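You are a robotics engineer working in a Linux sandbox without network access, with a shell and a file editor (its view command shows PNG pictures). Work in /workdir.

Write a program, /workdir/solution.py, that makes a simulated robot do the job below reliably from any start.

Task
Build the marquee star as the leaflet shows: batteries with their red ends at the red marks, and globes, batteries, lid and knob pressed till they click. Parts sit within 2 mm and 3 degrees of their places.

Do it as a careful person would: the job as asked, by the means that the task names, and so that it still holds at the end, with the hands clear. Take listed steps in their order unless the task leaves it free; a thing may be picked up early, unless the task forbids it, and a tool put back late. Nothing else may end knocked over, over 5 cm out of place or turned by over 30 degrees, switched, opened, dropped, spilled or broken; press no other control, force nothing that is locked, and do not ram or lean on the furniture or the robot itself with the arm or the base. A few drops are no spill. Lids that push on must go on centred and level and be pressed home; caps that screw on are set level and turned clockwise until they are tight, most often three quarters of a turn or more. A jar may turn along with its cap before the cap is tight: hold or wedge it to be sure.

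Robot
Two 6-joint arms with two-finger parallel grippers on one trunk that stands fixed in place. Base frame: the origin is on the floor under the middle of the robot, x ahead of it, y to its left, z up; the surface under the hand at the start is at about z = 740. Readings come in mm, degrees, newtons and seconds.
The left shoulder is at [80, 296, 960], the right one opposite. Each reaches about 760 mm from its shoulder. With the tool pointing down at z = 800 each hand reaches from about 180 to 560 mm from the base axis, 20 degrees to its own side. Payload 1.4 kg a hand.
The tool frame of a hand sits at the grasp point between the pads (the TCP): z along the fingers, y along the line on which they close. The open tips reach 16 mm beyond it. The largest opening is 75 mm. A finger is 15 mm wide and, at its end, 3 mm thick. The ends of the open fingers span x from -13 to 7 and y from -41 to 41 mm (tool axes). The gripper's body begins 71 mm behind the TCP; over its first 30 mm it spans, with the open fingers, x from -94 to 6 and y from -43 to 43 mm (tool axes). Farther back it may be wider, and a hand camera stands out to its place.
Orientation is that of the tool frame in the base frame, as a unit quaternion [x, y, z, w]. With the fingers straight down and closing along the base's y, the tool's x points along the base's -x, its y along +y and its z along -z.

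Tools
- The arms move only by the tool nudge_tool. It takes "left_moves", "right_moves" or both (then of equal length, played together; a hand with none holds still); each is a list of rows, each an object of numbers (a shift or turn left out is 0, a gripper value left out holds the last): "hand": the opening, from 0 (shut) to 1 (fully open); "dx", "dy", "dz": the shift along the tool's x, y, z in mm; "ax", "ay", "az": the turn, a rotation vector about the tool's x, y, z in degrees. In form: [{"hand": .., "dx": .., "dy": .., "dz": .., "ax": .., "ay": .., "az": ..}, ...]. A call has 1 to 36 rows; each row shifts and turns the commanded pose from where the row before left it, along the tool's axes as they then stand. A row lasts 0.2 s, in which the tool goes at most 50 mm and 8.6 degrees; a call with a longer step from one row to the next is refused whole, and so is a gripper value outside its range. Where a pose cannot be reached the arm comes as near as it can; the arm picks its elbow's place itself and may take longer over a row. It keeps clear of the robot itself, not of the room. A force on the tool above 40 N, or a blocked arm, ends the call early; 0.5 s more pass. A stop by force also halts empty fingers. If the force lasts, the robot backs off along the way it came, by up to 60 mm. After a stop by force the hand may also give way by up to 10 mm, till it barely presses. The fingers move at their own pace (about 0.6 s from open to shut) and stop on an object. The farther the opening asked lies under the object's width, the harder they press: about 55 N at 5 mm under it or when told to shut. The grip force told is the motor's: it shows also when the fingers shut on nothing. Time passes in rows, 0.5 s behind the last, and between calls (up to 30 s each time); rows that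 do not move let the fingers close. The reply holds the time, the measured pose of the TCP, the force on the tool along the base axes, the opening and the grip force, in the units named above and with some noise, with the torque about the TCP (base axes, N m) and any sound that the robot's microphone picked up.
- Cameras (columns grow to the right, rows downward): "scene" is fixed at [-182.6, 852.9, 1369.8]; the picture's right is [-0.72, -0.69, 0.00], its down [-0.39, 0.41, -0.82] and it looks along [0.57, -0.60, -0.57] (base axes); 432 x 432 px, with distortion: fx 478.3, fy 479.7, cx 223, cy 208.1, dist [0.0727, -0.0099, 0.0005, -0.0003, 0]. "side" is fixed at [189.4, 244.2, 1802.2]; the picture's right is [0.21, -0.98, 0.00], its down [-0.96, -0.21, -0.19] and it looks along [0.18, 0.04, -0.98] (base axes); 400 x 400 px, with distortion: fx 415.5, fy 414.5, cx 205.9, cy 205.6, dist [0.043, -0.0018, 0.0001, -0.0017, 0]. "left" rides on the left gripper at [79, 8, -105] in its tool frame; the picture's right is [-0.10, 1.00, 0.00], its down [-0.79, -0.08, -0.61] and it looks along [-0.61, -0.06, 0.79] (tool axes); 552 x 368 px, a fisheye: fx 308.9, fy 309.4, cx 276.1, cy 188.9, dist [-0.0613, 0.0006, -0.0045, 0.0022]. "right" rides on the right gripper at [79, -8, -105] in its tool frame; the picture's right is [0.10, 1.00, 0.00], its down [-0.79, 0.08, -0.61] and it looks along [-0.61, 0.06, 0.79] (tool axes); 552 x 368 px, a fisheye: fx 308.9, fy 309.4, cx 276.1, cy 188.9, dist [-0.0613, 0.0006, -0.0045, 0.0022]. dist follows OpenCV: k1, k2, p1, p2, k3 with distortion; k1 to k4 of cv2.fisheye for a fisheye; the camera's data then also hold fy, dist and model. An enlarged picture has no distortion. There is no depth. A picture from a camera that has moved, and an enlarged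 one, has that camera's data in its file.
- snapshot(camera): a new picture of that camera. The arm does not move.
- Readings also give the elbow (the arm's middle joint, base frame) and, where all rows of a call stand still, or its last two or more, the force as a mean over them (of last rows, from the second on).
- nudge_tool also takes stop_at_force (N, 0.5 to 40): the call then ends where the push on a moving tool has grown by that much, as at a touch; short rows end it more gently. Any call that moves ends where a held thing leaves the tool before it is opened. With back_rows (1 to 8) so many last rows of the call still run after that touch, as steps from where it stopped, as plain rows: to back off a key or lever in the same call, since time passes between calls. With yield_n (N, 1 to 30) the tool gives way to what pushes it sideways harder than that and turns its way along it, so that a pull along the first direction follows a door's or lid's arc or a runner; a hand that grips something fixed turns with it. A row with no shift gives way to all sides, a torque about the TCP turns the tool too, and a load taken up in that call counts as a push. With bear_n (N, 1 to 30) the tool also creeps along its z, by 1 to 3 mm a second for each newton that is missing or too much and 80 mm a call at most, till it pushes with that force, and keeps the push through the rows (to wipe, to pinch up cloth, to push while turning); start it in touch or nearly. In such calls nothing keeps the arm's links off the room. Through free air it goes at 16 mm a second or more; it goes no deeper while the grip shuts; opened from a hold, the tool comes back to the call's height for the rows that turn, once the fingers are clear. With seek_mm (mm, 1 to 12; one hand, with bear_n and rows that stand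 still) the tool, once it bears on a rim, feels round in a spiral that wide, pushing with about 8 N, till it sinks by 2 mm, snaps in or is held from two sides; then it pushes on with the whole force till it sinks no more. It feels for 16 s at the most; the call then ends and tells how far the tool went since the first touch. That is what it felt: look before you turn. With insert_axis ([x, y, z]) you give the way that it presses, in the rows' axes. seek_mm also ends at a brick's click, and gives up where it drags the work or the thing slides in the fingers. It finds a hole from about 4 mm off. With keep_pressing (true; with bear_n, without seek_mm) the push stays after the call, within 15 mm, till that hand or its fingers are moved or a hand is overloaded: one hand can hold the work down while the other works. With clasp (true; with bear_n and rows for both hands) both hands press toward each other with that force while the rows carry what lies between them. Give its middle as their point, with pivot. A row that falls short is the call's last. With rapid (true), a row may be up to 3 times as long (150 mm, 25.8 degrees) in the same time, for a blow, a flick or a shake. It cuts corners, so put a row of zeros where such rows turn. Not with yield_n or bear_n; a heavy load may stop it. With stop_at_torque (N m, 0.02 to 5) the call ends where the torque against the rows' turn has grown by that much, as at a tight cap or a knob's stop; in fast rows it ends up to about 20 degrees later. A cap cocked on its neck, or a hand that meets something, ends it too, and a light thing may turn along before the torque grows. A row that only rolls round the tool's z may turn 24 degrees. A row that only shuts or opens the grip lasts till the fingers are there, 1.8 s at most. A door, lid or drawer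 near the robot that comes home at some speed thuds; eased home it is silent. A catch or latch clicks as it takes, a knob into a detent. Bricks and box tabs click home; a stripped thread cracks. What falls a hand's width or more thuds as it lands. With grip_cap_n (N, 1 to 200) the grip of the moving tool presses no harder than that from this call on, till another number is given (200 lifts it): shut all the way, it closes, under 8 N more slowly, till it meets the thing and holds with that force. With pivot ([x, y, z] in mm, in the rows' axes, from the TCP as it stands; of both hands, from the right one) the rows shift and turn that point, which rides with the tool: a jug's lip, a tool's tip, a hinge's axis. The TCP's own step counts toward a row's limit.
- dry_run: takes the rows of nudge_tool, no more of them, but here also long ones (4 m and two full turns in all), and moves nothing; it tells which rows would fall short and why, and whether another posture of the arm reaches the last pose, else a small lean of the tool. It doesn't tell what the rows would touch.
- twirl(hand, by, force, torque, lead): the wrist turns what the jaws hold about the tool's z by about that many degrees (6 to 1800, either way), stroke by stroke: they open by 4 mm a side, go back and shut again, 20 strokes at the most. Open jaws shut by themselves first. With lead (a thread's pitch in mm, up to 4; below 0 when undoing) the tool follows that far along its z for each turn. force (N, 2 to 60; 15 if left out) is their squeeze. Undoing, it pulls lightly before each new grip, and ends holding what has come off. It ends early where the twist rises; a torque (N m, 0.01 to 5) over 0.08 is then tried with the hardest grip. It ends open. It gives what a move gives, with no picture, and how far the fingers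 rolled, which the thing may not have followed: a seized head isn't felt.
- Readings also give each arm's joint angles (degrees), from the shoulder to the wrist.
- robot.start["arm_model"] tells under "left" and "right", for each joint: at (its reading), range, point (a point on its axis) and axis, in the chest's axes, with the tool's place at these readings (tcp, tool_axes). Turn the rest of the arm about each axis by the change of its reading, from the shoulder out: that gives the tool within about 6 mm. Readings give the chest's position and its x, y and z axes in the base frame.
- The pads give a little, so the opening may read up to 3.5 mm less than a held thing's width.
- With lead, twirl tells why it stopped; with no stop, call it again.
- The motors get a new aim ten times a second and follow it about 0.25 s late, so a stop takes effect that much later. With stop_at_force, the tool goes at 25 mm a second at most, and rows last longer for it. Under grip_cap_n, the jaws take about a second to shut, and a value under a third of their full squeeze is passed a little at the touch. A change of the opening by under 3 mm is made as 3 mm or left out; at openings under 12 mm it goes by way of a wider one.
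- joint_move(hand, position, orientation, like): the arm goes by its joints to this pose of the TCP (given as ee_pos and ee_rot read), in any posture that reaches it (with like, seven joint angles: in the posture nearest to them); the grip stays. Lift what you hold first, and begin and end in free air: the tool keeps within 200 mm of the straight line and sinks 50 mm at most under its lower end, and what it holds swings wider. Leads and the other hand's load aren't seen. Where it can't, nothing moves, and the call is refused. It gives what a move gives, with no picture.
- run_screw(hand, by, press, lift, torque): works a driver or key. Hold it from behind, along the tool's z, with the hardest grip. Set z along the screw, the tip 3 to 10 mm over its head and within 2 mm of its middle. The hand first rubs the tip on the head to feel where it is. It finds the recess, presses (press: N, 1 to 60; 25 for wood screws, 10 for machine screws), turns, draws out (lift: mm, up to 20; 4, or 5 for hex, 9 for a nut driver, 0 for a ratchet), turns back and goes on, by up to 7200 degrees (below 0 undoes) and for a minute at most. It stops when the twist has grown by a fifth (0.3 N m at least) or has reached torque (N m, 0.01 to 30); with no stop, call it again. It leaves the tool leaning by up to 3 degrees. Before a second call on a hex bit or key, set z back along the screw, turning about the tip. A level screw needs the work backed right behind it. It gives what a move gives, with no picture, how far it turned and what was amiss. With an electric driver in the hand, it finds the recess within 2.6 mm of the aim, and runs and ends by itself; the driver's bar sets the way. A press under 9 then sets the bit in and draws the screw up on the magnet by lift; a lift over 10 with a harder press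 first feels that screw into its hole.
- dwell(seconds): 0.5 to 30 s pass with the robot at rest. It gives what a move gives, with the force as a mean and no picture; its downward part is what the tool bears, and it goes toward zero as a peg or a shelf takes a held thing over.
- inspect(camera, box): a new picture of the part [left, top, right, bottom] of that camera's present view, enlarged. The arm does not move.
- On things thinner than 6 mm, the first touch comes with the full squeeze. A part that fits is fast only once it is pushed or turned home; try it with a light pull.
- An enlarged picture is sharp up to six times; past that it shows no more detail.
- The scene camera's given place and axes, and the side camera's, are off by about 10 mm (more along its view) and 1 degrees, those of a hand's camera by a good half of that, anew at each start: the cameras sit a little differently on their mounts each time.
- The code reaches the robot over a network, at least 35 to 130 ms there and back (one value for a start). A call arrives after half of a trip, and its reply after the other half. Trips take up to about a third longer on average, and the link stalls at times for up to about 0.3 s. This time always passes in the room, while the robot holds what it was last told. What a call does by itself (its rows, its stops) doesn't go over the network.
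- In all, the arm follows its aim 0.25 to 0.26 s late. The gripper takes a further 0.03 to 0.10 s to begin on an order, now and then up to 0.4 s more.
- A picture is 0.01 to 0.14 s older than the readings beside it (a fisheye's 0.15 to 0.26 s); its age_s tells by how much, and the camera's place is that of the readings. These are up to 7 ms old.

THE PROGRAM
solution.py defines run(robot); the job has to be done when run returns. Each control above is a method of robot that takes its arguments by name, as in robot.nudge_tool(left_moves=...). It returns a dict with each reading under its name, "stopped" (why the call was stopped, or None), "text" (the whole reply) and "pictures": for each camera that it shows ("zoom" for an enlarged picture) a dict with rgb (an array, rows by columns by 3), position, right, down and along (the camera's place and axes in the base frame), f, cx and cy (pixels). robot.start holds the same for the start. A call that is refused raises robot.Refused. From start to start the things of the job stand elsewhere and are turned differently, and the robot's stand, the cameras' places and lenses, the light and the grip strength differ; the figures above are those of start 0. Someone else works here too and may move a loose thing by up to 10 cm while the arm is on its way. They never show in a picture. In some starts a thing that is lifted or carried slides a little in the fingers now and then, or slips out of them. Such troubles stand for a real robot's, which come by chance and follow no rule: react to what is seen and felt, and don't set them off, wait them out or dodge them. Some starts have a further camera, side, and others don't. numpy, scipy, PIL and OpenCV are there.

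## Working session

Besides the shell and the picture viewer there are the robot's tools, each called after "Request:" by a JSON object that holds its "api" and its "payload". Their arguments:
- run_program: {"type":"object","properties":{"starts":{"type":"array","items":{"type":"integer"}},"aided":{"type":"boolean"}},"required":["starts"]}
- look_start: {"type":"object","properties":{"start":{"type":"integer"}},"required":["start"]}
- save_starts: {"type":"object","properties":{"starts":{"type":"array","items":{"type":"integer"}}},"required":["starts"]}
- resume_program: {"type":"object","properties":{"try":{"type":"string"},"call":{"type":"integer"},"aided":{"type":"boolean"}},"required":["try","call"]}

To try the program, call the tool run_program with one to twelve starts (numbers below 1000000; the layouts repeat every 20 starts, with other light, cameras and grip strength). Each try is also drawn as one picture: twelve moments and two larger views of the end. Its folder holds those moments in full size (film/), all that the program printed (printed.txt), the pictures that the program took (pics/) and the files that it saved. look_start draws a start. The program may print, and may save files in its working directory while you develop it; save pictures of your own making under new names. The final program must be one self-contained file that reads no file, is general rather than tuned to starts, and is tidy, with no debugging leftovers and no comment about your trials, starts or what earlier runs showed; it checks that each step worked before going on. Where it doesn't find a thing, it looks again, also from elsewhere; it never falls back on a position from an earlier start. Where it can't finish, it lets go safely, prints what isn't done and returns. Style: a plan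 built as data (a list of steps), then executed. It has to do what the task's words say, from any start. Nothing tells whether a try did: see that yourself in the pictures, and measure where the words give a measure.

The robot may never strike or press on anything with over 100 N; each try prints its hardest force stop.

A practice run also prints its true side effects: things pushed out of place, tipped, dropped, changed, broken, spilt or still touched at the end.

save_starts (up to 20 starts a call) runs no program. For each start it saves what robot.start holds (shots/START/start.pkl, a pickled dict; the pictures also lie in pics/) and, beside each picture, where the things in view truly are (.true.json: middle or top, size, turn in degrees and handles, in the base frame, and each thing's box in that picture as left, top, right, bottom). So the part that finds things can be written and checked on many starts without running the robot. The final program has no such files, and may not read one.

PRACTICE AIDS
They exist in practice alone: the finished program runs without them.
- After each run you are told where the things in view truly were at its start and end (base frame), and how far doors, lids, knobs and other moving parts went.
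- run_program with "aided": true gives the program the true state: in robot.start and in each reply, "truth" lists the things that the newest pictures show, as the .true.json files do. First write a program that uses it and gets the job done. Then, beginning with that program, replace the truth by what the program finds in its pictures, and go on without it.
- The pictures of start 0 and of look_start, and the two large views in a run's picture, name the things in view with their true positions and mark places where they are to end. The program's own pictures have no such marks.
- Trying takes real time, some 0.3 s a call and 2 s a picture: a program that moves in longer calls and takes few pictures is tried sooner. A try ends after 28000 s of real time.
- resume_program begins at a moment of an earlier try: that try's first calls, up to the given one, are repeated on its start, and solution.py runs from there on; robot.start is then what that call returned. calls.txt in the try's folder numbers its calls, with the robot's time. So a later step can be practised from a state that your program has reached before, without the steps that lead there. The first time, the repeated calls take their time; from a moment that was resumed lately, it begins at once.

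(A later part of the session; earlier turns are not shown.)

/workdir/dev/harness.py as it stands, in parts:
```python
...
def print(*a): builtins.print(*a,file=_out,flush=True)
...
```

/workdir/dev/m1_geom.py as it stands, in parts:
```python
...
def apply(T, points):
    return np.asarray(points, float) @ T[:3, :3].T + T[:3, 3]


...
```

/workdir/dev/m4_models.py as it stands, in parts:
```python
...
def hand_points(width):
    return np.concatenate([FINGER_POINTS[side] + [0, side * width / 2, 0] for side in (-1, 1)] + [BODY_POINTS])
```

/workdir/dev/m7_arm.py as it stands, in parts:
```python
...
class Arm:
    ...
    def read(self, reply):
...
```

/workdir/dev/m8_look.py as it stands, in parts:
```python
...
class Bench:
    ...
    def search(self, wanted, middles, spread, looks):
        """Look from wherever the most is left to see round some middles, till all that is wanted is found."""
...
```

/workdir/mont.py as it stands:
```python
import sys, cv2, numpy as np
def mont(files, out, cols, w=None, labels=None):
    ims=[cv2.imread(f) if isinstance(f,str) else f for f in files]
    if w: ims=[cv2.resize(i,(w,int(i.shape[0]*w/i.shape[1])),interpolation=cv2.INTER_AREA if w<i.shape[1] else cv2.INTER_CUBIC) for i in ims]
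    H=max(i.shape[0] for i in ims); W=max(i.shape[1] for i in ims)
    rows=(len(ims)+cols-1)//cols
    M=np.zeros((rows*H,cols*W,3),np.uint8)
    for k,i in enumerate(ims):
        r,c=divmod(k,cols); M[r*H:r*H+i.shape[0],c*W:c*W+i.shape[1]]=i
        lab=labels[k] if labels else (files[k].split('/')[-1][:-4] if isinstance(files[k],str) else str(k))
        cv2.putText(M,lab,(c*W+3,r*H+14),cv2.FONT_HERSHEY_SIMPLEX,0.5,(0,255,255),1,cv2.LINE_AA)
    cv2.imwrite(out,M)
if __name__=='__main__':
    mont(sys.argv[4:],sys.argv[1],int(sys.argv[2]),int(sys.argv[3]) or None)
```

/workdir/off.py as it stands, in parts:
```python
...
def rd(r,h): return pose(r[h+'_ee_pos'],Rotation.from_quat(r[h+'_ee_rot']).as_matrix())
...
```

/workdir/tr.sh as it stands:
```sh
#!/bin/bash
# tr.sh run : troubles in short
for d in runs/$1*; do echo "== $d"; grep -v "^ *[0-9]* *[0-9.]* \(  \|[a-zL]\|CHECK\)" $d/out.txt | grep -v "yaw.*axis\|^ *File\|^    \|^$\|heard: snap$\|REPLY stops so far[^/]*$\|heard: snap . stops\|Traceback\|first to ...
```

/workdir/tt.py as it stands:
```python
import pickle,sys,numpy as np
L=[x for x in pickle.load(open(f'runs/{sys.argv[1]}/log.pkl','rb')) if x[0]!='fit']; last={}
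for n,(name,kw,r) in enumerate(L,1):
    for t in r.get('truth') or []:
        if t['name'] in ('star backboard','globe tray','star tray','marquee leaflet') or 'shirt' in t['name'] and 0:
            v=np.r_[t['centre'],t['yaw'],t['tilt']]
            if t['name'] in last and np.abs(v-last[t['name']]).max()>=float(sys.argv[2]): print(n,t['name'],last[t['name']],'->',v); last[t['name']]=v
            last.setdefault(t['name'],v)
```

Request:
{"api": "run_program", "payload": {"starts": [11,12,13,14,15,16,17,18,19], "aided": true}}

```text
start 11: the program ran to its end; ended at 1036 s after 444 calls; force stops 0; side effects: none; picture: runs/029_start11/film.png
truly, at the start (base frame, mm): star backboard middle [420.0, 49.0, 751.0], turned -98.0 degrees; glitter liner middle [439.0, 369.0, 781.0], turned -103.0 degrees; star rim middle [410.0, 365.0, 759.0], turned 80.0 degrees; white globe middle [542.0, -136.0, 758.0], turned -139.0 degrees; pink globe middle [530.0, -226.0, 761.0], turned -90.0 degrees; white globe middle [595.0, -309.0, 752.0], turned -30.0 degrees; white globe middle [481.0, -160.0, 758.0], turned 139.0 degrees; pink globe middle [494.0, -286.0, 758.0], turned -133.0 degrees; battery middle [336.0, -165.0, 760.0], turned -90.0 degrees; battery middle [380.0, -165.0, 760.0], turned -90.0 degrees; battery middle [424.0, -165.0, 760.0], turned -90.0 degrees; battery lid middle [359.0, -294.0, 755.0], turned -102.0 degrees; dimmer knob middle [432.0, -322.0, 754.0], turned -109.0 degrees; globe tray middle [435.0, -225.0, 749.0], turned -90.0 degrees; star tray middle [435.0, 372.0, 753.0], turned -103.0 degrees
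truly, at the end (base frame, mm): star backboard middle [420.0, 49.0, 751.0], turned -98.0 degrees; glitter liner middle [447.0, 35.0, 760.0], turned -170.0 degrees; star rim middle [450.0, 55.0, 758.0], turned -26.0 degrees; white globe middle [499.0, 38.0, 769.0], turned -25.0 degrees; pink globe middle [469.0, 94.0, 769.0], turned -28.0 degrees; white globe middle [397.0, 20.0, 769.0], turned -135.0 degrees; white globe middle [406.0, 82.0, 769.0], turned 161.0 degrees; pink globe middle [455.0, -8.0, 769.0], turned 164.0 degrees; battery middle [303.0, 79.0, 755.0], turned -98.0 degrees; battery middle [321.0, 76.0, 754.0], turned -98.0 degrees; battery middle [339.0, 74.0, 754.0], turned -97.0 degrees; battery lid middle [321.0, 76.0, 765.0], turned -98.0 degrees; dimmer knob middle [313.0, 17.0, 759.0], turned -117.0 degrees; star tray middle [435.0, 372.0, 753.0], turned -103.0 degrees; globe tray middle [435.0, -225.0, 749.0], turned -90.0 degrees; folded teal t-shirt middle [630.0, -555.0, 771.0], turned -89.0 degrees
all steps done

start 12: the program ran to its end; ended at 1066 s after 460 calls; force stops 0; side effects: none; picture: runs/029_start12/film.png
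truly, at the start (base frame, mm): star backboard middle [472.0, 264.0, 751.0], turned -92.0 degrees; glitter liner middle [444.0, 597.0, 781.0], turned -36.0 degrees; star rim middle [476.0, 526.0, 759.0], turned 147.0 degrees; white globe middle [551.0, 76.0, 759.0], turned -46.0 degrees; pink globe middle [605.0, -14.0, 758.0], turned -24.0 degrees; white globe middle [570.0, -63.0, 758.0], turned -29.0 degrees; white globe middle [521.0, 31.0, 758.0], turned -64.0 degrees; pink globe middle [513.0, -21.0, 758.0], turned 87.0 degrees; battery middle [384.0, 11.0, 760.0], turned -87.0 degrees; battery middle [428.0, 13.0, 760.0], turned -87.0 degrees; battery middle [472.0, 15.0, 760.0], turned -87.0 degrees; battery lid middle [411.0, -103.0, 755.0], turned -87.0 degrees; dimmer knob middle [501.0, -121.0, 754.0], turned 6.0 degrees; globe tray middle [486.0, -44.0, 749.0], turned -87.0 degrees; star tray middle [462.0, 545.0, 753.0], turned -89.0 degrees
truly, at the end (base frame, mm): star backboard middle [464.0, 265.0, 751.0], turned -94.0 degrees; glitter liner middle [493.0, 272.0, 760.0], turned -22.0 degrees; star rim middle [493.0, 253.0, 758.0], turned -166.0 degrees; white globe middle [444.0, 235.0, 769.0], turned 26.0 degrees; pink globe middle [510.0, 313.0, 769.0], turned -133.0 degrees; white globe middle [544.0, 259.0, 769.0], turned -114.0 degrees; white globe middle [449.0, 298.0, 769.0], turned -165.0 degrees; pink globe middle [503.0, 211.0, 769.0], turned 151.0 degrees; battery middle [364.0, 286.0, 754.0], turned -93.0 degrees; battery middle [382.0, 285.0, 754.0], turned -94.0 degrees; battery middle [346.0, 284.0, 759.0], turned -95.0 degrees; battery lid middle [411.0, -103.0, 755.0], turned -87.0 degrees; dimmer knob middle [501.0, -121.0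, 754.0], turned 6.0 degrees; star tray middle [462.0, 545.0, 753.0], turned -89.0 degrees
<run_path>.Trouble: it takes too many tries

start 13: the program ran to its end; ended at 1276 s after 529 calls; force stops 0; side effects: none; picture: runs/029_start13/film.png
truly, at the start (base frame, mm): star backboard middle [355.0, 201.0, 751.0], turned -89.0 degrees; glitter liner middle [365.0, 452.0, 781.0], turned -104.0 degrees; star rim middle [371.0, 510.0, 759.0], turned -11.0 degrees; white globe middle [509.0, -61.0, 758.0], turned -19.0 degrees; pink globe middle [490.0, -105.0, 758.0], turned 151.0 degrees; white globe middle [547.0, -162.0, 752.0], turned -138.0 degrees; white globe middle [438.0, -41.0, 758.0], turned 29.0 degrees; pink globe middle [433.0, -227.0, 758.0], turned 113.0 degrees; battery middle [295.0, -71.0, 760.0], turned -91.0 degrees; battery middle [339.0, -71.0, 760.0], turned -91.0 degrees; battery middle [383.0, -72.0, 760.0], turned -91.0 degrees; battery lid middle [314.0, -186.0, 755.0], turned -91.0 degrees; dimmer knob middle [381.0, -196.0, 754.0], turned 37.0 degrees; globe tray middle [393.0, -132.0, 749.0], turned -91.0 degrees; star tray middle [361.0, 481.0, 753.0], turned -89.0 degrees; marquee leaflet middle [685.0, 184.0, 873.0], turned -93.0 degrees
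truly, at the end (base frame, mm): star backboard middle [321.0, 134.0, 751.0], turned -87.0 degrees; glitter liner middle [351.0, 127.0, 760.0], turned -159.0 degrees; star rim middle [358.0, 136.0, 758.0], turned -87.0 degrees; white globe middle [302.0, 165.0, 769.0], turned 120.0 degrees; pink globe middle [361.0, 187.0, 769.0], turned -35.0 degrees; white globe middle [305.0, 102.0, 769.0], turned 7.0 degrees; white globe middle [401.0, 138.0, 769.0], turned -20.0 degrees; pink globe middle [366.0, 85.0, 769.0], turned -156.0 degrees; battery middle [220.0, 143.0, 754.0], turned -88.0 degrees; battery middle [238.0, 144.0, 754.0], turned -87.0 degrees; battery middle [202.0, 142.0, 754.0], turned -87.0 degrees; battery lid middle [220.0, 143.0, 765.0], turned -87.0 degrees; dimmer knob middle [223.0, 83.0, 759.0], turned 32.0 degrees; star tray middle [361.0, 481.0, 753.0], turned -89.0 degrees; folded teal t-shirt middle [580.0, -454.0, 771.0], turned -89.0 degrees; folded teal t-shirt middle [590.0, -450.0, 750.0], turned -91.0 degrees
all steps done

start 14: the program ran to its end; ended at 946 s after 437 calls; force stops 0; side effects: none; picture: runs/029_start14/film.png
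truly, at the start (base frame, mm): star backboard middle [444.0, 233.0, 751.0], turned -88.0 degrees; glitter liner middle [452.0, 520.0, 781.0], turned -58.0 degrees; star rim middle [467.0, 529.0, 759.0], turned -170.0 degrees; white globe middle [561.0, 29.0, 758.0], turned -157.0 degrees; pink globe middle [540.0, -25.0, 761.0], turned -85.0 degrees; white globe middle [616.0, -185.0, 752.0], turned 74.0 degrees; white globe middle [491.0, -20.0, 758.0], turned 30.0 degrees; pink globe middle [482.0, -97.0, 758.0], turned -101.0 degrees; battery middle [342.0, 19.0, 760.0], turned -85.0 degrees; battery middle [386.0, 23.0, 760.0], turned -85.0 degrees; battery middle [430.0, 26.0, 760.0], turned -85.0 degrees; battery lid middle [372.0, -94.0, 755.0], turned -85.0 degrees; dimmer knob middle [450.0, -51.0, 754.0], turned 111.0 degrees; globe tray middle [445.0, -33.0, 749.0], turned -85.0 degrees; marquee leaflet middle [721.0, 221.0, 873.0], turned -88.0 degrees; star tray middle [442.0, 524.0, 753.0], turned -94.0 degrees
truly, at the end (base frame, mm): star backboard middle [444.0, 233.0, 751.0], turned -88.0 degrees; glitter liner middle [461.0, 229.0, 760.0], turned 128.0 degrees; star rim middle [461.0, 228.0, 758.0], turned 128.0 degrees; white globe middle [425.0, 265.0, 769.0], turned -146.0 degrees; pink globe middle [485.0, 286.0, 769.0], turned -68.0 degrees; white globe middle [426.0, 201.0, 769.0], turned 53.0 degrees; white globe middle [523.0, 236.0, 769.0], turned -79.0 degrees; pink globe middle [487.0, 183.0, 769.0], turned -89.0 degrees; battery middle [360.0, 245.0, 754.0], turned -89.0 degrees; battery middle [342.0, 245.0, 754.0], turned -88.0 degrees; battery middle [324.0, 244.0, 754.0], turned -87.0 degrees; battery lid middle [342.0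, 245.0, 765.0], turned -88.0 degrees; dimmer knob middle [344.0, 185.0, 759.0], turned -146.0 degrees; star tray middle [442.0, 524.0, 753.0], turned -94.0 degrees
all steps done

start 15: the program ran to its end; ended at 1491 s after 667 calls; force stops 0; side effects: none; picture: runs/029_start15/film.png
truly, at the start (base frame, mm): star backboard middle [450.0, 130.0, 751.0], turned -90.0 degrees; glitter liner middle [442.0, 382.0, 775.0], turned -89.0 degrees; star rim middle [443.0, 382.0, 759.0], turned -89.0 degrees; white globe middle [526.0, -12.0, 758.0], turned 130.0 degrees; pink globe middle [532.0, -85.0, 758.0], turned 9.0 degrees; white globe middle [631.0, -160.0, 752.0], turned -173.0 degrees; white globe middle [449.0, -52.0, 758.0], turned -48.0 degrees; pink globe middle [479.0, -227.0, 758.0], turned 41.0 degrees; battery middle [336.0, -68.0, 760.0], turned -88.0 degrees; battery middle [380.0, -67.0, 760.0], turned -88.0 degrees; battery middle [424.0, -65.0, 760.0], turned -88.0 degrees; battery lid middle [361.0, -182.0, 755.0], turned -88.0 degrees; dimmer knob middle [423.0, -144.0, 754.0], turned -88.0 degrees; globe tray middle [437.0, -125.0, 749.0], turned -88.0 degrees; star tray middle [437.0, 382.0, 753.0], turned -89.0 degrees
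truly, at the end (base frame, mm): star backboard middle [450.0, 130.0, 751.0], turned -90.0 degrees; glitter liner middle [478.0, 121.0, 760.0], turned -162.0 degrees; star rim middle [479.0, 139.0, 758.0], turned -18.0 degrees; white globe middle [432.0, 162.0, 769.0], turned -147.0 degrees; pink globe middle [493.0, 181.0, 769.0], turned 43.0 degrees; white globe middle [432.0, 98.0, 769.0], turned 63.0 degrees; white globe middle [530.0, 130.0, 769.0], turned -141.0 degrees; pink globe middle [493.0, 78.0, 769.0], turned -158.0 degrees; battery middle [349.0, 144.0, 754.0], turned -89.0 degrees; battery middle [367.0, 144.0, 755.0], turned -90.0 degrees; battery middle [331.0, 144.0, 754.0], turned -91.0 degrees; battery lid middle [349.0, 144.0, 765.0], turned -90.0 degrees; dimmer knob middle [349.0, 84.0, 759.0], turned -98.0 degrees; star tray middle [437.0, 382.0, 753.0], turned -89.0 degrees
all steps done

start 16: the program ran to its end; ended at 1829 s after 716 calls; force stops 0; side effects: none; picture: runs/029_start16/film.png
truly, at the start (base frame, mm): star backboard middle [296.0, 168.0, 751.0], turned -91.0 degrees; glitter liner middle [333.0, 464.0, 775.0], turned -98.0 degrees; star rim middle [333.0, 464.0, 759.0], turned -98.0 degrees; white globe middle [403.0, -19.0, 758.0], turned 83.0 degrees; pink globe middle [451.0, -126.0, 759.0], turned -118.0 degrees; white globe middle [404.0, -228.0, 758.0], turned 86.0 degrees; white globe middle [374.0, -73.0, 761.0], turned -98.0 degrees; pink globe middle [374.0, -114.0, 758.0], turned 98.0 degrees; battery middle [240.0, -28.0, 760.0], turned -98.0 degrees; battery middle [284.0, -35.0, 760.0], turned -98.0 degrees; battery middle [327.0, -41.0, 760.0], turned -98.0 degrees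; battery lid middle [271.0, -144.0, 755.0], turned 57.0 degrees; dimmer knob middle [316.0, -216.0, 754.0], turned 85.0 degrees; globe tray middle [329.0, -102.0, 749.0], turned -98.0 degrees; marquee leaflet middle [637.0, 173.0, 873.0], turned -90.0 degrees; star tray middle [328.0, 465.0, 753.0], turned -98.0 degrees
truly, at the end (base frame, mm): star backboard middle [296.0, 168.0, 751.0], turned -91.0 degrees; glitter liner middle [315.0, 162.0, 760.0], turned 125.0 degrees; star rim middle [314.0, 162.0, 758.0], turned 126.0 degrees; white globe middle [279.0, 200.0, 769.0], turned -157.0 degrees; pink globe middle [339.0, 219.0, 769.0], turned 28.0 degrees; white globe middle [278.0, 136.0, 769.0], turned -92.0 degrees; white globe middle [376.0, 167.0, 769.0], turned 141.0 degrees; pink globe middle [338.0, 116.0, 769.0], turned 147.0 degrees; battery middle [195.0, 183.0, 755.0], turned -91.0 degrees; battery middle [213.0, 183.0, 754.0], turned -91.0 degrees; battery middle [326.0, -46.0, 760.0], turned -99.0 degrees; battery lid middle [271.0, -144.0, 755.0], turned 57.0 degrees; dimmer knob middle [316.0, -216.0, 754.0], turned 85.0 degrees; star tray middle [328.0, 465.0, 753.0], turned -98.0 degrees; folded teal t-shirt middle [530.0, -455.0, 771.0], turned -89.0 degrees; folded teal t-shirt middle [540.0, -451.0, 750.0], turned -91.0 degrees
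<run_path>.Trouble: it takes too many tries

start 17: the program ran to its end; ended at 1094 s after 475 calls; force stops 0; side effects: none; picture: runs/029_start17/film.png
truly, at the start (base frame, mm): star backboard middle [320.0, 223.0, 751.0], turned -94.0 degrees; glitter liner middle [315.0, 502.0, 775.0], turned -88.0 degrees; star rim middle [316.0, 502.0, 759.0], turned -88.0 degrees; white globe middle [462.0, 69.0, 758.0], turned 72.0 degrees; pink globe middle [513.0, -46.0, 752.0], turned -155.0 degrees; white globe middle [533.0, -120.0, 752.0], turned 121.0 degrees; white globe middle [397.0, 16.0, 758.0], turned 93.0 degrees; pink globe middle [392.0, -37.0, 758.0], turned 77.0 degrees; battery middle [246.0, 15.0, 760.0], turned -90.0 degrees; battery middle [290.0, 15.0, 760.0], turned -90.0 degrees; battery middle [334.0, 15.0, 760.0], turned -90.0 degrees; battery lid middle [257.0, -94.0, 755.0], turned 101.0 degrees; dimmer knob middle [323.0, -104.0, 754.0], turned 51.0 degrees; folded teal t-shirt middle [530.0, -404.0, 771.0], turned -89.0 degrees; star tray middle [311.0, 501.0, 753.0], turned -88.0 degrees; folded teal t-shirt middle [540.0, -400.0, 750.0], turned -91.0 degrees
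truly, at the end (base frame, mm): star backboard middle [370.0, 236.0, 751.0], turned -95.0 degrees; glitter liner middle [388.0, 228.0, 760.0], turned 121.0 degrees; star rim middle [399.0, 243.0, 758.0], turned -23.0 degrees; white globe middle [349.0, 206.0, 769.0], turned 154.0 degrees; pink globe middle [416.0, 283.0, 769.0], turned 38.0 degrees; white globe middle [449.0, 229.0, 769.0], turned 133.0 degrees; white globe middle [355.0, 269.0, 769.0], turned 143.0 degrees; pink globe middle [408.0, 181.0, 769.0], turned 88.0 degrees; battery middle [252.0, 260.0, 754.0], turned -95.0 degrees; battery middle [270.0, 258.0, 754.0], turned -96.0 degrees; battery middle [288.0, 257.0, 754.0], turned -95.0 degrees; battery lid middle [270.0, 258.0, 765.0], turned 85.0 degrees; dimmer knob middle [265.0, 199.0, 759.0], turned -179.0 degrees; star tray middle [311.0, 501.0, 753.0], turned -88.0 degrees; folded teal t-shirt middle [530.0, -404.0, 771.0], turned -89.0 degrees; folded teal t-shirt middle [540.0, -400.0, 750.0], turned -91.0 degrees
all steps done

start 18: the program ran to its end; ended at 1180 s after 502 calls; force stops 0; side effects: none; picture: runs/029_start18/film.png
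truly, at the start (base frame, mm): star backboard middle [364.0, 195.0, 751.0], turned -85.0 degrees; glitter liner middle [376.0, 487.0, 781.0], turned -98.0 degrees; star rim middle [346.0, 500.0, 759.0], turned 153.0 degrees; white globe middle [493.0, -5.0, 758.0], turned 121.0 degrees; pink globe middle [571.0, -151.0, 752.0], turned 53.0 degrees; white globe middle [494.0, -211.0, 758.0], turned 156.0 degrees; white globe middle [430.0, -23.0, 758.0], turned 85.0 degrees; pink globe middle [429.0, -112.0, 758.0], turned 2.0 degrees; battery middle [294.0, -27.0, 760.0], turned -96.0 degrees; battery middle [338.0, -32.0, 760.0], turned -96.0 degrees; battery middle [382.0, -36.0, 760.0], turned -96.0 degrees; battery lid middle [302.0, -143.0, 755.0], turned -96.0 degrees; dimmer knob middle [370.0, -171.0, 754.0], turned -96.0 degrees; globe tray middle [386.0, -97.0, 749.0], turned -96.0 degrees; marquee leaflet middle [667.0, 182.0, 873.0], turned -87.0 degrees; star tray middle [372.0, 494.0, 753.0], turned -92.0 degrees
truly, at the end (base frame, mm): star backboard middle [364.0, 194.0, 751.0], turned -85.0 degrees; glitter liner middle [381.0, 202.0, 760.0], turned 60.0 degrees; star rim middle [380.0, 202.0, 758.0], turned 59.0 degrees; white globe middle [349.0, 161.0, 769.0], turned 18.0 degrees; pink globe middle [401.0, 249.0, 769.0], turned 3.0 degrees; white globe middle [343.0, 224.0, 769.0], turned 173.0 degrees; white globe middle [443.0, 202.0, 769.0], turned -162.0 degrees; pink globe middle [411.0, 147.0, 769.0], turned -156.0 degrees; battery middle [261.0, 199.0, 754.0], turned -84.0 degrees; battery middle [279.0, 201.0, 754.0], turned -85.0 degrees; battery middle [243.0, 197.0, 754.0], turned -84.0 degrees; battery lid middle [262.0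, 199.0, 765.0], turned -85.0 degrees; dimmer knob middle [267.0, 139.0, 759.0], turned -112.0 degrees; star tray middle [372.0, 494.0, 753.0], turned -92.0 degrees; folded teal t-shirt middle [580.0, -455.0, 771.0], turned -89.0 degrees; folded teal t-shirt middle [590.0, -451.0, 750.0], turned -91.0 degrees
all steps done

start 19: the program ran to its end; ended at 1093 s after 465 calls; force stops 0; side effects: none; picture: runs/029_start19/film.png
truly, at the start (base frame, mm): star backboard middle [441.0, 69.0, 751.0], turned -86.0 degrees; glitter liner middle [441.0, 350.0, 775.0], turned -88.0 degrees; star rim middle [441.0, 350.0, 759.0], turned -88.0 degrees; white globe middle [537.0, -103.0, 758.0], turned 89.0 degrees; pink globe middle [528.0, -199.0, 761.0], turned -84.0 degrees; white globe middle [523.0, -250.0, 758.0], turned 46.0 degrees; white globe middle [454.0, -133.0, 758.0], turned -107.0 degrees; pink globe middle [429.0, -231.0, 758.0], turned 7.0 degrees; battery middle [329.0, -160.0, 760.0], turned -84.0 degrees; battery middle [372.0, -155.0, 760.0], turned -84.0 degrees; battery middle [416.0, -150.0, 760.0], turned -84.0 degrees; battery lid middle [335.0, -246.0, 755.0], turned 92.0 degrees; dimmer knob middle [403.0, -302.0, 754.0], turned 26.0 degrees; globe tray middle [433.0, -209.0, 749.0], turned -84.0 degrees; star tray middle [436.0, 349.0, 753.0], turned -88.0 degrees
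truly, at the end (base frame, mm): star backboard middle [441.0, 68.0, 751.0], turned -86.0 degrees; glitter liner middle [458.0, 75.0, 760.0], turned 58.0 degrees; star rim middle [477.0, 71.0, 758.0], turned -86.0 degrees; white globe middle [426.0, 36.0, 769.0], turned -6.0 degrees; pink globe middle [480.0, 123.0, 769.0], turned 167.0 degrees; white globe middle [421.0, 99.0, 769.0], turned -88.0 degrees; white globe middle [521.0, 74.0, 769.0], turned -26.0 degrees; pink globe middle [487.0, 20.0, 769.0], turned -156.0 degrees; battery middle [321.0, 74.0, 754.0], turned -86.0 degrees; battery middle [357.0, 77.0, 754.0], turned -85.0 degrees; battery middle [339.0, 76.0, 754.0], turned -85.0 degrees; battery lid middle [339.0, 76.0, 765.0], turned 94.0 degrees; dimmer knob middle [343.0, 16.0, 759.0], turned -62.0 degrees; star tray middle [436.0, 349.0, 753.0], turned -88.0 degrees; globe tray middle [433.0, -209.0, 749.0], turned -84.0 degrees
all steps done
```

```bash
cd /workdir; ./tr.sh 029 150
```

```text
== runs/029_start11
D0@127|rim round the liner: the rim is not where it was|D1@152|D2@188|D3@215|D4@248|D5@299|D6@336|D7@360|D8@383|D9@406|D10@424|D11@442|real 1714.177092075348 cpu 134.741092733|
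== runs/029_start12
D0@98|D1@124|D2@157|D3@204|D4@252|D5@285|D6@320|D7@343|D8@367| 390  885.4 REPLY left hand out of reach, approached as far as the arm can: row 5 (row 5: the arm would meet the robot's body; short by 4.0 mm and 1.0|lower battery: the battery lies 1.0 mm beside and 4.1 mm above its seat|lower battery: the backboard is not where it was|lower battery: the battery is not where it was|     20 lower battery: no hand can get at the battery|<run_path>.Trouble: it takes too many tries|real 1909.9312195777893 cpu 206.188887702|
== runs/029_start13
D0@113|D1@134|D2@166| 176  422.2 REPLY stopped in row 10 (right hand): the held thing left the tool; the commanded pose is now the measured one|pink globe on the left: stopped in row 10 (right hand): the held thing left the tool; the commanded pose is now the measured one|D3@215|D4@267|D5@299|D6@358|D7@383|D8@408|D9@444|battery lid: the lid is not where it was|D10@507|D11@527|real 2157.2440712451935 cpu 208.213394804|
== runs/029_start14
D0@126|D1@147|D2@186|D3@209|D4@240|D5@273|D6@325|D7@349|D8@374|D9@398|D10@417|D11@435|real 1699.806120634079 cpu 94.334474796|
== runs/029_start15
D0@132|D1@152|D2@209|D3@243|D4@292|D5@340|      3 white globe at the lower right: no white globe is in sight|D6@558|D7@581|D8@603|D9@628|D10@647|D11@665|real 2500.4276990890503 cpu 209.075868088|
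== runs/029_start16
D0@104|D1@125|D2@144|D3@180|D4@212|D5@265|D6@320|D7@345|D8@369| 376  920.4 REPLY left hand out of reach, approached as far as the arm can: row 15 (row 15: the arm would meet the robot's body; short by 4.0 mm and 1|lower battery: the arm fell short| 389  953.8 REPLY left hand out of reach, approached as far as the arm can: row 15 (row 15: the arm would meet the robot's body; short by 3.0 mm and 1|lower battery: the arm fell short| 403  990.3 REPLY left hand out of reach, approached as far as the arm can: row 15 (row 15: the arm would meet the robot's body; short by 4.0 mm and 1|lower battery: the arm fell short| 416 1023.5 REPLY left hand out of reach, approached as far as the arm can: row 15 (row 15: the arm would meet the robot's body; short by 3.0 mm and 1|lower battery: the arm fell short| 430 1064.7 REPLY right hand out of reach, approached as far as the arm can: row 13 (row 13: the arm would meet the robot's body; short by 8.0 mm and |lower battery: the arm fell short| 444 1106.4 REPLY left hand out of reach, approached as far as the arm can: row 18 (row 18: the arm would meet the robot's body; short by 3.0 mm and 0|lower battery: the arm fell short|      4 lower battery: the backboard is not where it was| 531 1339.0 REPLY right hand out of reach, approached as far as the arm can: row 16 (row 16: the arm would meet the robot's body; short by 3.0 mm and |lower battery: the arm fell short| 533 1341.7 REPLY right hand out of reach, approached as far as the arm can: row 1 (row 1: the arm would meet the robot's body; short by 4.0 mm and 1.|lower battery: the arm fell short| 534 1342.6 REPLY right hand out of reach, approached as far as the arm can: row 1 (row 1: the arm would meet the robot's body; short by 4.0 mm and 1.|lower battery: the arm fell short|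      6 lower battery: the backboard is not where it was| 662 1677.7 REPLY left hand out of reach, approached as far as the arm can: row 18 (row 18: the arm would meet the robot's body; short by 3.0 mm and 0|lower battery: the arm fell short| 676 1719.7 REPLY right hand out of reach, approached as far as the arm can: row 18 (row 18: the arm would meet the robot's body; short by 3.0 mm and |lower battery: the arm fell short| 678 1722.2 REPLY right hand out of reach, approached as far as the arm can: row 1 (row 1: the arm would meet the robot's body; short by 11.0 mm and 1|lower battery: the arm fell short| 692 1763.1 REPLY left hand out of reach, approached as far as the arm can: row 14 (row 14: the arm would meet the robot's body; short by 5.0 mm and 1|lower battery: the arm fell short| 706 1804.8 REPLY right hand out of reach, approached as far as the arm can: row 17 (row 17: the arm would meet the robot's body; short by 3.0 mm and |lower battery: the arm fell short| 708 1807.3 REPLY right hand out of reach, approached as far as the arm can: row 1 (row 1: the arm would meet the robot's body; short by 10.0 mm and 1|withdrawing: the arm fell short|<run_path>.Trouble: it takes too many tries|real 2768.602890253067 cpu 212.95790212|
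== runs/029_start17
D0@131|D1@151|D2@187|D3@217|D4@264|D5@311|D6@359|D7@382|D8@406|D9@431|D10@450|D11@473|real 1821.0602242946625 cpu 149.829913056|
== runs/029_start18
D0@121|D1@151|D2@202|D3@237|D4@273|D5@326|D6@373|D7@397|D8@422|D9@462|D10@481|D11@500|real 2031.4027299880981 cpu 146.18684818|
== runs/029_start19
D0@116| 123  254.5 REPLY stopped in row 8 (left hand): the held thing left the tool; the commanded pose is now the measured one|rim round the liner: stopped in row 8 (left hand): the held thing left the tool; the commanded pose is now the measured one|D1@144|D2@182|D3@223|D4@260|D5@308|D6@356|D7@378|D8@402|D9@425|D10@444|D11@463|real 1918.294884443283 cpu 127.9694617|
```

```bash
cd /workdir && sed -n '/DONE 8/,$p' runs/029_start12/out.txt | cut -c1-210 | head -62; for s in 12 13 17; do python3 tt.py 029_start$s 2; done
```

```text
 367  841.4 DONE 8 upper battery
 368  842.5 CHECKPOINT c9
 368  842.5 LEG lower battery: left cost 2.6 last True w 50.0 take [468.81  13.31 773.41] z [ 0.31  0.   -0.95] put [348.5  283.5  776.03] z [ 0.31 -0.01 -0.95]
 370  846.8 sight battery share 0.97 length 137 off [-1.96 -1.18  1.41 -0.1   0.24  0.32] at [471.88  15.25 761.48] axis [0.   0.01 1.  ] error -1.4 hue 0.08 [f115]
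 370  846.8 take changes by [ 1.09  1.9  -0.39 -0.33  0.1  -0.23] cost 3.3
 371  850.4    settle 0 [-0.06 -0.32 -0.87] turn 0.37
 372  852.1 gripped width 49.2 for 50.0 miss [ 0.57 -0.12 -1.56] force [-0.1   0.1   2.26]
 373  854.7 lifted width 49.2 force [-0.4  1.2 -1.2]
 375  859.6 board share 0.88 length 1026 off [-0.02 -0.22 -0.69 -0.13  0.07  0.07] [f116]
 376  859.6 held battery share 0.83 length 104 off [ 0.51  0.11 -0.27 -0.19 -0.12 -0.51] in tool [-0.36 -0.51 13.49] [f117]
 376  859.6 put changes by [ 3.4   0.29  8.5  -0.21  0.1  -0.31] cost 3.8 miss [-1.47 -0.26 46.48] turn 0.6 lead [-0.22  0.    0.  ]
 377  863.3    settle 0 [-0.37 -0.18 -0.34] turn 0.23
 378  863.3 held battery share 0.79 length 98 off [ 0.14  0.06  0.18  0.17 -0.01  0.16] in tool [-0.47 -0.64 13.33] [f118]
 378  863.3 put changes by [0.07 0.15 0.15 0.04 0.17 0.16] cost 3.9 miss [-0.29 -0.32 12.34] turn 0.3 lead [-0.22  0.    0.  ]
 379  864.8 down miss [-0.37 -0.45  8.75] force [0.3 0.2 1.2]
 383  871.8 board share 0.85 length 1585 off [-0.07 -0.49 -1.1  -0.21  0.14 -0.11] [f119]
 384  871.8 check battery share 0.91 length 87 off [ 0.11 -1.59  8.12 -1.07 -0.15  0.1 ] [f120]
 385  875.5    settle 0 [-1.04  0.24  0.45] turn 0.12
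 386  878.1    settle 1 [ 1.22 -0.04  0.74] turn 0.23
 388  881.7 bear 8 z 754.2 ceiling inf force [ 0.02 -0.25  0.77]
 389  883.8 bear 13 z 742.0 ceiling inf force [-0.07 -0.05  9.04]
 390  885.4 REPLY left hand out of reach, approached as far as the arm can: row 5 (row 5: the arm would meet the robot's body; short by 4.0 mm and 1.0 degrees)
 394  892.2 board share 0.87 length 579 off [ 0.37  0.57 -0.93 -0.1   0.1  -0.11] [f121]
 395  892.2 check battery share 0.88 length 44 off [ 0.2  -0.98  3.76 -0.03 -0.67  0.66] [f122]
lower battery: the battery lies 1.0 mm beside and 4.1 mm above its seat
 395  892.2 LEG lower battery: left cost 2.3 last True w 50.0 take [351.73 283.47 769.61] z [-0.   -0.01 -1.  ] put [352.7  283.5  773.85] z [-0.  0. -1.]
 397  895.9 sight battery share 0.84 length 87 off [-0.05  1.19  1.17  0.29  0.19  0.06] at [352.9  283.38 758.78] axis [-0.    0.01  1.  ] error 0.0 hue 0.08 [f123]
 397  895.9 take changes by [-1.13  0.01 -1.17 -0.19 -0.29 -0.06] cost 4.3
 398  899.4    settle 0 [ 1.1  -0.17  2.44] turn 0.28
 399  901.2 gripped width 49.0 for 50.0 miss [0.95 0.31 2.56] force [0.31 0.49 3.22]
 400  903.8 lifted width 49.0 force [ 1.   0.6 -4.3]
 402  906.6 board share 0.23 length 786 off [-1.74  8.65 -3.98 -0.25 -0.14 -0.51] [f124]
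 403  906.6 board widely share 0.33 length 681 off [-6.05  6.74  0.7  -0.01  0.49 -0.29] [f125]
lower battery: the backboard is not where it was
 406  916.3    settle 0 [ 3.57 -0.11  3.12] turn 0.94
 407  918.9    settle 1 [ 2.67 -0.58  2.2 ] turn 0.27
 408  920.5    touch 1.1 force [-1.4  0.6  3.9]
 408  920.5 set down miss [ 2.02 -0.49  8.12] force [-1.4  0.6  3.9]
 412  928.9 board share 0.82 length 2224 off [-1.5  -6.49  0.29 -0.37  0.26 -1.37] [f126]
 412  928.9 LEG lower battery: left cost 9.3 last True w 50.0 take [353.29 283.3  780.94] z [ 0.11 -0.   -0.99] put [345.47 288.72 777.72] z [ 0.1 -0.  -1. ]
 414  934.9 sight battery share 0.82 length 29 off [-3.95  7.4  -9.99 -0.06  1.03 -1.71] at [362.32 287.01 757.04] axis [-0.   -0.02  1.  ] error 0.0 hue 0.07 [f127]
lower battery: the battery is not where it was
 416  934.9 confirm battery True share 0.93 length 86 hue 0.11 at [346.7  284.04 757.59] [f128]
 416  934.9 LEG lower battery: left cost inf last True w 50.0 take [337.91 285.96 770.76] z [ 0.59 -0.14 -0.8 ] put [339.87 289.09 773.55] z [ 0.58 -0.03 -0.81]
lower battery: no hand can get at the battery
 418  934.9 confirm battery False share 0.84 length 90 hue 0.10 at [346.88 284.17 758.33] [f129]
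 419  949.6 look from left [359.83 300.07 852.31] for ['battery']
 421  949.6 confirm battery True share 0.91 length 138 hue 0.11 at [344.51 285.2  761.82] [f130]
 421  949.6 LEG lower battery: left cost inf last True w 50.0 take [337.63 287.1  770.8 ] z [ 0.58 -0.17 -0.8 ] put [339.87 289.09 773.55] z [ 0.58 -0.03 -0.81]
lower battery: no hand can get at the battery
 423  949.6 confirm battery True share 0.92 length 139 hue 0.11 at [344.41 285.33 761.81] [f131]
 423  949.6 LEG lower battery: left cost inf last True w 50.0 take [337.54 287.27 770.8 ] z [ 0.58 -0.17 -0.8 ] put [339.87 289.09 773.55] z [ 0.58 -0.03 -0.81]
lower battery: no hand can get at the battery
 425  949.6 confirm battery True share 0.92 length 139 hue 0.11 at [344.31 285.51 762.04] [f132]
 425  949.6 LEG lower battery: left cost inf last True w 50.0 take [337.45 287.37 770.81] z [ 0.58 -0.17 -0.8 ] put [339.87 289.09 773.55] z [ 0.58 -0.03 -0.81]
lower battery: no hand can get at the battery
 427  949.6 confirm battery True share 0.92 length 138 hue 0.11 at [344.34 285.59 762.15] [f133]
 427  949.6 LEG lower battery: left cost inf last True w 50.0 take [337.48 287.48 770.8 ] z [ 0.58 -0.18 -0.8 ] put [339.87 289.09 773.55] z [ 0.58 -0.03 -0.81]
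lower battery: no hand can get at the battery
 429  949.6 confirm battery True share 0.92 length 138 hue 0.11 at [344.22 285.71 762.08] [f134]
 429  949.6 LEG lower battery: left cost inf last True w 50.0 take [337.35 287.5  770.82] z [ 0.58 -0.17 -0.8 ] put [339.87 289.09 773.55] z [ 0.58 -0.03 -0.81]
lower battery: no hand can get at the battery
400 star backboard [472. 264. 751. -92.   0.] -> [472. 264. 769. -92.   8.]
401 star backboard [472. 264. 769. -92.   8.] -> [466. 263. 770. -93.   8.]
404 star backboard [466. 263. 770. -93.   8.] -> [467. 263. 774. -93.  10.]
405 star backboard [467. 263. 774. -93.  10.] -> [466. 263. 771. -93.   8.]
406 star backboard [466. 263. 771. -93.   8.] -> [464. 265. 751. -94.   0.]
91 star backboard [355. 201. 751. -89.   0.] -> [322. 134. 751. -87.   0.]
109 star backboard [320. 223. 751. -94.   0.] -> [371. 235. 751. -94.   0.]
```

```bash
cd /workdir && sed -n '/DONE 6/,$p' runs/029_start16/out.txt | grep "LEG\|REPLY\|put ch\|down\|DONE\|bear" | cut -c1-230 | head -50
```

```text
 320  806.5 DONE 6 white globe at the lower right
 321  807.6 LEG middle battery: left cost 6.6 last True w 50.0 take [243.63 -28.69 773.4 ] z [-0.31  0.04 -0.95] put [200.23 183.86 776.02] z [-0.32  0.01 -0.95]
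 330  827.6 put changes by [0.44 0.26 7.29 0.1  0.21 0.27] cost 5.5 miss [ 3.31  0.05 45.3 ] turn 0.3 lead [-0.17 -0.19  0.  ]
 332  832.7 put changes by [-0.08 -0.06 -0.1   0.28 -0.07  0.26] cost 5.6 miss [ 0.3   0.12 12.11] turn 0.7 lead [-0.17 -0.19  0.  ]
 333  834.3 down miss [-0.18  0.28  8.47] force [-0.5  1.   1.6]
 342  850.0 bear 8 z 766.4 ceiling inf force [ 0.59 -0.25  5.6 ]
 343  851.4 REPLY heard: snap
 343  851.4 bear 13 z 761.6 ceiling inf force [ 0.26 -1.03  6.52]
 345  855.2 DONE 7 middle battery
 346  856.3 LEG upper battery: left cost 7.9 last True w 50.0 take [285.4  -35.09 773.8 ] z [-0.2   0.03 -0.98] put [215.68 183.69 776.28] z [-0.2   0.   -0.98]
 355  875.4 put changes by [-0.61  0.83  7.63  1.07  1.17  0.32] cost 4.7 miss [ 1.47  0.98 46.61] turn 1.7 lead [-0.16 -0.17  0.  ]
 357  881.3 put changes by [-0.05 -0.04 -0.08 -0.45  0.03 -0.08] cost 4.6 miss [-0.36 -0.33 11.99] turn 0.5 lead [-0.16 -0.17  0.  ]
 358  882.9 down miss [ 0.26 -0.73  7.86] force [-0.1 -0.3  1.5]
 366  896.8 bear 8 z 766.5 ceiling inf force [ 0.   -0.3   5.83]
 367  898.2 REPLY heard: snap
 367  898.2 bear 13 z 761.3 ceiling inf force [ 0.66 -1.16  7.78]
 369  902.1 DONE 8 upper battery
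 370  903.2 LEG lower battery: left cost 11.5 last True w 50.0 take [330.11 -41.22 773.79] z [-0.21  0.03 -0.98] put [179.45 184.4  776.31] z [-0.21  0.01 -0.98]
 376  920.4 REPLY left hand out of reach, approached as far as the arm can: row 15 (row 15: the arm would meet the robot's body; short by 4.0 mm and 1.0 degrees)
 381  933.5 set down miss [ 0.57 -1.03  0.52] force [ 2.1 -2.5  5.3]
 383  938.0 LEG lower battery: left cost 15.9 last True w 50.0 take [328.43 -42.37 773.79] z [-0.21  0.02 -0.98] put [179.45 184.4  776.31] z [-0.21  0.01 -0.98]
 389  953.8 REPLY left hand out of reach, approached as far as the arm can: row 15 (row 15: the arm would meet the robot's body; short by 3.0 mm and 1.0 degrees)
 394  966.9 set down miss [ 0.18 -1.75  0.91] force [ 3.5 -1.6  5. ]
 396  971.3 LEG lower battery: left cost 20.4 last True w 50.0 take [327.81 -43.55 773.8 ] z [-0.2   0.03 -0.98] put [179.45 184.4  776.31] z [-0.21  0.01 -0.98]
 403  990.3 REPLY left hand out of reach, approached as far as the arm can: row 15 (row 15: the arm would meet the robot's body; short by 4.0 mm and 1.0 degrees)
 408 1003.4 set down miss [-0.11 -0.11  1.01] force [ 0.8 -0.1  3.7]
 410 1007.9 LEG lower battery: left cost 24.6 last True w 50.0 take [327.08 -43.17 773.82] z [-0.2   0.02 -0.98] put [179.45 184.4  776.31] z [-0.21  0.01 -0.98]
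 416 1023.5 REPLY left hand out of reach, approached as far as the arm can: row 15 (row 15: the arm would meet the robot's body; short by 3.0 mm and 1.0 degrees)
 421 1036.8 set down miss [-0.35 -0.72  0.79] force [-1.2  1.1  3.1]
 423 1041.2 LEG lower battery: right cost 26.3 last True w 50.0 take [323.25 -42.84 772.1 ] z [ 0. -0. -1.] put [176.54 184.45 774.61] z [ 0.  0. -1.]
 430 1064.7 REPLY right hand out of reach, approached as far as the arm can: row 13 (row 13: the arm would meet the robot's body; short by 8.0 mm and 1.0 degrees)
 435 1077.5 set down miss [-0.13  0.14 -0.3 ] force [ 0.4 -0.8  5.4]
 437 1081.9 LEG lower battery: left cost 29.1 last True w 50.0 take [326.39 -41.79 773.81] z [-0.2   0.03 -0.98] put [179.45 184.4  776.31] z [-0.21  0.01 -0.98]
 444 1106.4 REPLY left hand out of reach, approached as far as the arm can: row 18 (row 18: the arm would meet the robot's body; short by 3.0 mm and 0.0 degrees)
 449 1119.8 set down miss [0.16 0.12 0.68] force [ 1.5 -0.6  4.6]
 451 1124.2 LEG lower battery: right cost 30.9 last True w 50.0 take [322.89 -42.5  772.1 ] z [ 0.01 -0.02 -1.  ] put [176.54 184.45 774.61] z [ 0.  0. -1.]
 465 1163.2 set down miss [ 0.36  0.95 -0.19] force [-0.3 -1.5  4.7]
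 470 1177.0 LEG lower battery: left cost 32.6 last True w 50.0 take [327.1  -39.27 773.86] z [-0.18  0.02 -0.98] put [180.29 185.15 776.7 ] z [-0.21  0.01 -0.98]
 483 1210.7 set down miss [ 0.03 -1.14  0.47] force [ 2.7 -2.6  4.8]
 488 1218.4 LEG lower battery: right cost 35.6 last True w 50.0 take [322.93 -41.67 772.09] z [ 0.03 -0.02 -1.  ] put [177.97 185.37 775.29] z [-0.  0. -1.]
 502 1259.3 set down miss [ 0.8   0.17 -0.55] force [-1.  -1.5  5.6]
 507 1273.0 LEG lower battery: left cost 37.1 last True w 50.0 take [327.55 -39.83 773.88] z [-0.18  0.02 -0.98] put [179.92 184.86 776.49] z [-0.21  0.01 -0.98]
 520 1307.0 set down miss [ 0.2  -0.98  0.49] force [0.4 1.9 4.1]
 524 1314.8 LEG lower battery: right cost 40.0 last True w 50.0 take [323.21 -41.43 772.09] z [ 0.03 -0.01 -1.  ] put [178.29 185.62 775.24] z [-0.  0. -1.]
 531 1339.0 REPLY right hand out of reach, approached as far as the arm can: row 16 (row 16: the arm would meet the robot's body; short by 3.0 mm and 0.0 degrees)
 533 1341.7 REPLY right hand out of reach, approached as far as the arm can: row 1 (row 1: the arm would meet the robot's body; short by 4.0 mm and 1.0 degrees)
 534 1342.6 REPLY right hand out of reach, approached as far as the arm can: row 1 (row 1: the arm would meet the robot's body; short by 4.0 mm and 1.0 degrees)
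 539 1355.3 set down miss [-0.52 -0.28 -0.55] force [ 0.1 -0.1  4.9]
 541 1359.8 LEG lower battery: left cost 41.2 last True w 50.0 take [327.2  -40.81 773.89] z [-0.17  0.02 -0.99] put [181.21 185.6  776.93] z [-0.21  0.   -0.98]
 556 1402.6 set down miss [ 0.05 -0.43  0.67] force [-0.3  1.8  4.2]
```

```bash
cd /workdir && cat > t.py <<'E'
exec(open('off.py').read())
import re
for run in sorted(x[5:] for p in ('027','028','029') for x in glob.glob(f'runs/{p}*')):
    L=[x for x in pickle.load(open(f'runs/{run}/log.pkl','rb')) if x[0]!='fit']
    for n,(name,kw,r) in enumerate(L,1):
        if name=='nudge_tool' and "robot's body" in r['text']:
            h='left' if 'left_moves' in kw else 'right'; T=rd(r,h); q=np.delete(r[h+'_joint angles'],2)
            P=hand_points(r[h+'_width']); W=apply(T,P); g=np.minimum(np.maximum(W[:,0]-161,W[:,2]-860),np.hypot(W[:,0]-60,np.abs(W[:,1])-300)-44)
            m=re.search(r'row (\d+): .*short by (\S+) mm',r['text'])
            print(run[4:],n,h,f'row {m[1]}/{len(kw[h+"_moves"])} short {m[2]}',T[:3,3],'z',T[:3,2],'x',T[:3,0],'q',q,'gap %.0f'%g.min(),P[g.argmin()],W[g.argmin()])
E
python3 t.py | cut -c1-260; grep -n "dry_run" dev/*.py | cut -c1-200
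```

```text
start1 348 left row 6/13 short 5.0 [222.  186.4 816.3] z [-0.02 -0.12 -0.99] x [ 0.11  0.99 -0.12] q [ 40.5  -1.5 145.6  32.   84.1 -55.5] gap 14 [-26. -45. -52.] [175.25 172.09 871.21]
start1 476 right row 1/3 short 15.0 [229.4 113.6 774. ] z [-0.28  0.06 -0.96] x [-0.85  0.44  0.28] q [56.5 56.9 72.7 56.7 74.3 82.4] gap 29 [ 82.   0. -96.] [186.8  143.7  888.98]
start1 482 right row 2/26 short 17.0 [217.2  76.7 773.6] z [-0.31 -0.12 -0.94] x [-0.85  0.48  0.22] q [56.7 57.7 71.7 66.9 78.9 83.2] gap 19 [ 92.  24. -96.] [179.65 154.03 877.84]
start1 485 right row 2/25 short 7.0 [217.1  73.9 773.7] z [-0.29 -0.15 -0.95] x [-0.86  0.48  0.19] q [57.2 57.2 72.2 67.1 80.5 83.7] gap 16 [ 92.  24. -96.] [176.57 152.97 875.49]
start10 158 left row 8/14 short 7.0 [255.  161.2 789.6] z [-0.1  -0.15 -0.98] x [ 0.61  0.77 -0.18] q [ 38.5   9.6 141.4  28.   79.4 -89.5] gap 7 [-94. -45. -52.] [167.73 124.39 857.37]
start12 390 left row 5/7 short 4.0 [305.9 283.1 754.9] z [ 0.16 -0.04 -0.99] x [-0.99  0.01 -0.16] q [  2.3  19.9 139.9  10.9  88.    1.5] gap 18 [ 109.  -24. -117.] [179.2  265.56 853.82]
start16 376 left row 15/22 short 4.0 [174.3 165.7 822.8] z [-0.14 -0.05 -0.99] x [-0.99  0.08  0.14] q [ 35.5   4.5 141.1  39.3  82.8  30.5] gap 3 [  6.5 -26.8  16.1] [163.6  138.73 809.46]
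start16 389 left row 15/22 short 3.0 [176.  166.4 822. ] z [-0.13 -0.06 -0.99] x [-0.99  0.08  0.13] q [ 35.1   4.3 141.4  38.6  82.8  30.2] gap 4 [  6.5 -26.8  16.1] [165.43 139.32 808.8 ]
start16 403 left row 15/22 short 4.0 [175.4 165.3 822.6] z [-0.13 -0.06 -0.99] x [-0.99  0.09  0.13] q [ 35.5   4.3 141.2  38.8  82.9  30.4] gap 4 [  6.5 -26.8  16.1] [164.72 138.31 809.29]
start16 416 left row 15/22 short 3.0 [175.6 166.6 821.7] z [-0.13 -0.05 -0.99] x [-0.99  0.09  0.13] q [ 35.5   4.4 141.2  38.9  83.2  30.3] gap 4 [  6.5  -26.95  16.1 ] [164.9  139.52 808.29]
start16 430 right row 13/20 short 8.0 [174.7 190.6 834.1] z [-0.04  0.07 -1.  ] x [-1.    0.04  0.04] q [70.9 60.  48.3 68.4 86.5 73.4] gap 5 [  6.5  -26.95  16.1 ] [166.39 165.18 816.42]
start16 444 left row 18/22 short 3.0 [175.8 167.4 820.1] z [-0.13 -0.04 -0.99] x [-0.99  0.09  0.13] q [ 35.5   4.9 141.3  38.6  83.6  30.4] gap 4 [  6.5  -26.95  16.1 ] [165.04 140.48 806.42]
start16 531 right row 16/20 short 3.0 [174.4 191.8 828.7] z [-0.04  0.06 -1.  ] x [-1.    0.04  0.05] q [71.  62.2 45.4 70.2 86.6 73.6] gap 5 [  6.5 -26.8  16.1] [166.01 166.26 811.46]
start16 533 right row 1/20 short 4.0 [172.9 189.2 833.4] z [-0.05  0.04 -1.  ] x [-1.    0.04  0.05] q [71.1 62.1 44.4 71.9 86.8 73.6] gap 4 [  6.5 -26.8  16.1] [164.54 163.44 816.48]
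start16 534 right row 1/5 short 4.0 [172.9 189.3 833.5] z [-0.05  0.04 -1.  ] x [-1.    0.04  0.05] q [71.1 62.1 44.4 71.9 86.7 73.6] gap 4 [  6.5 -26.8  16.1] [164.54 163.54 816.58]
start16 662 left row 18/21 short 3.0 [176.2 168.7 821.4] z [-0.14 -0.04 -0.99] x [-0.99  0.08  0.14] q [ 34.9   4.9 141.   39.2  83.3  30.1] gap 5 [  6.5 -26.8  16.1] [165.55 141.83 807.83]
start16 676 right row 18/20 short 3.0 [174.5 189.7 817.9] z [-0.05  0.04 -1.  ] x [-1.    0.04  0.05] q [71.  62.9 46.4 69.  86.7 73.6] gap 5 [  6.5  -26.95  16.1 ] [166.08 163.81 800.98]
start16 678 right row 1/20 short 11.0 [173.7 188.2 821.9] z [-0.04  0.04 -1.  ] x [-1.    0.04  0.04] q [71.  62.8 45.7 70.3 86.9 73.6] gap 4 [  6.5  -26.95  16.1 ] [165.31 162.17 805.17]
start16 692 left row 14/21 short 5.0 [174.9 168.  822.2] z [-0.15 -0.05 -0.99] x [-0.99  0.08  0.14] q [ 34.9   4.7 141.1  39.3  82.9  30.2] gap 3 [  6.5 -26.8  16.1] [164.22 141.   808.91]
start16 706 right row 17/20 short 3.0 [174.3 191.5 829.9] z [-0.04  0.06 -1.  ] x [-1.    0.05  0.05] q [71.  62.1 45.2 70.4 86.5 73.8] gap 5 [  6.5  -26.95  16.1 ] [165.77 165.85 812.67]
start16 708 right row 1/20 short 10.0 [173.3 187.8 830.6] z [-0.05  0.04 -1.  ] x [-1.    0.05  0.05] q [70.9 62.1 45.2 71.4 86.4 73.7] gap 4 [  6.5  -26.95  16.1 ] [164.67 161.87 813.84]
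dev/e1.py:10:    r=b.call('dry_run',left_moves=[dict(dx=-400.)]); print(r['text'])
dev/x2.py:7:        return robot.dry_run(**{arm.name+'_moves':rows})['text']
```

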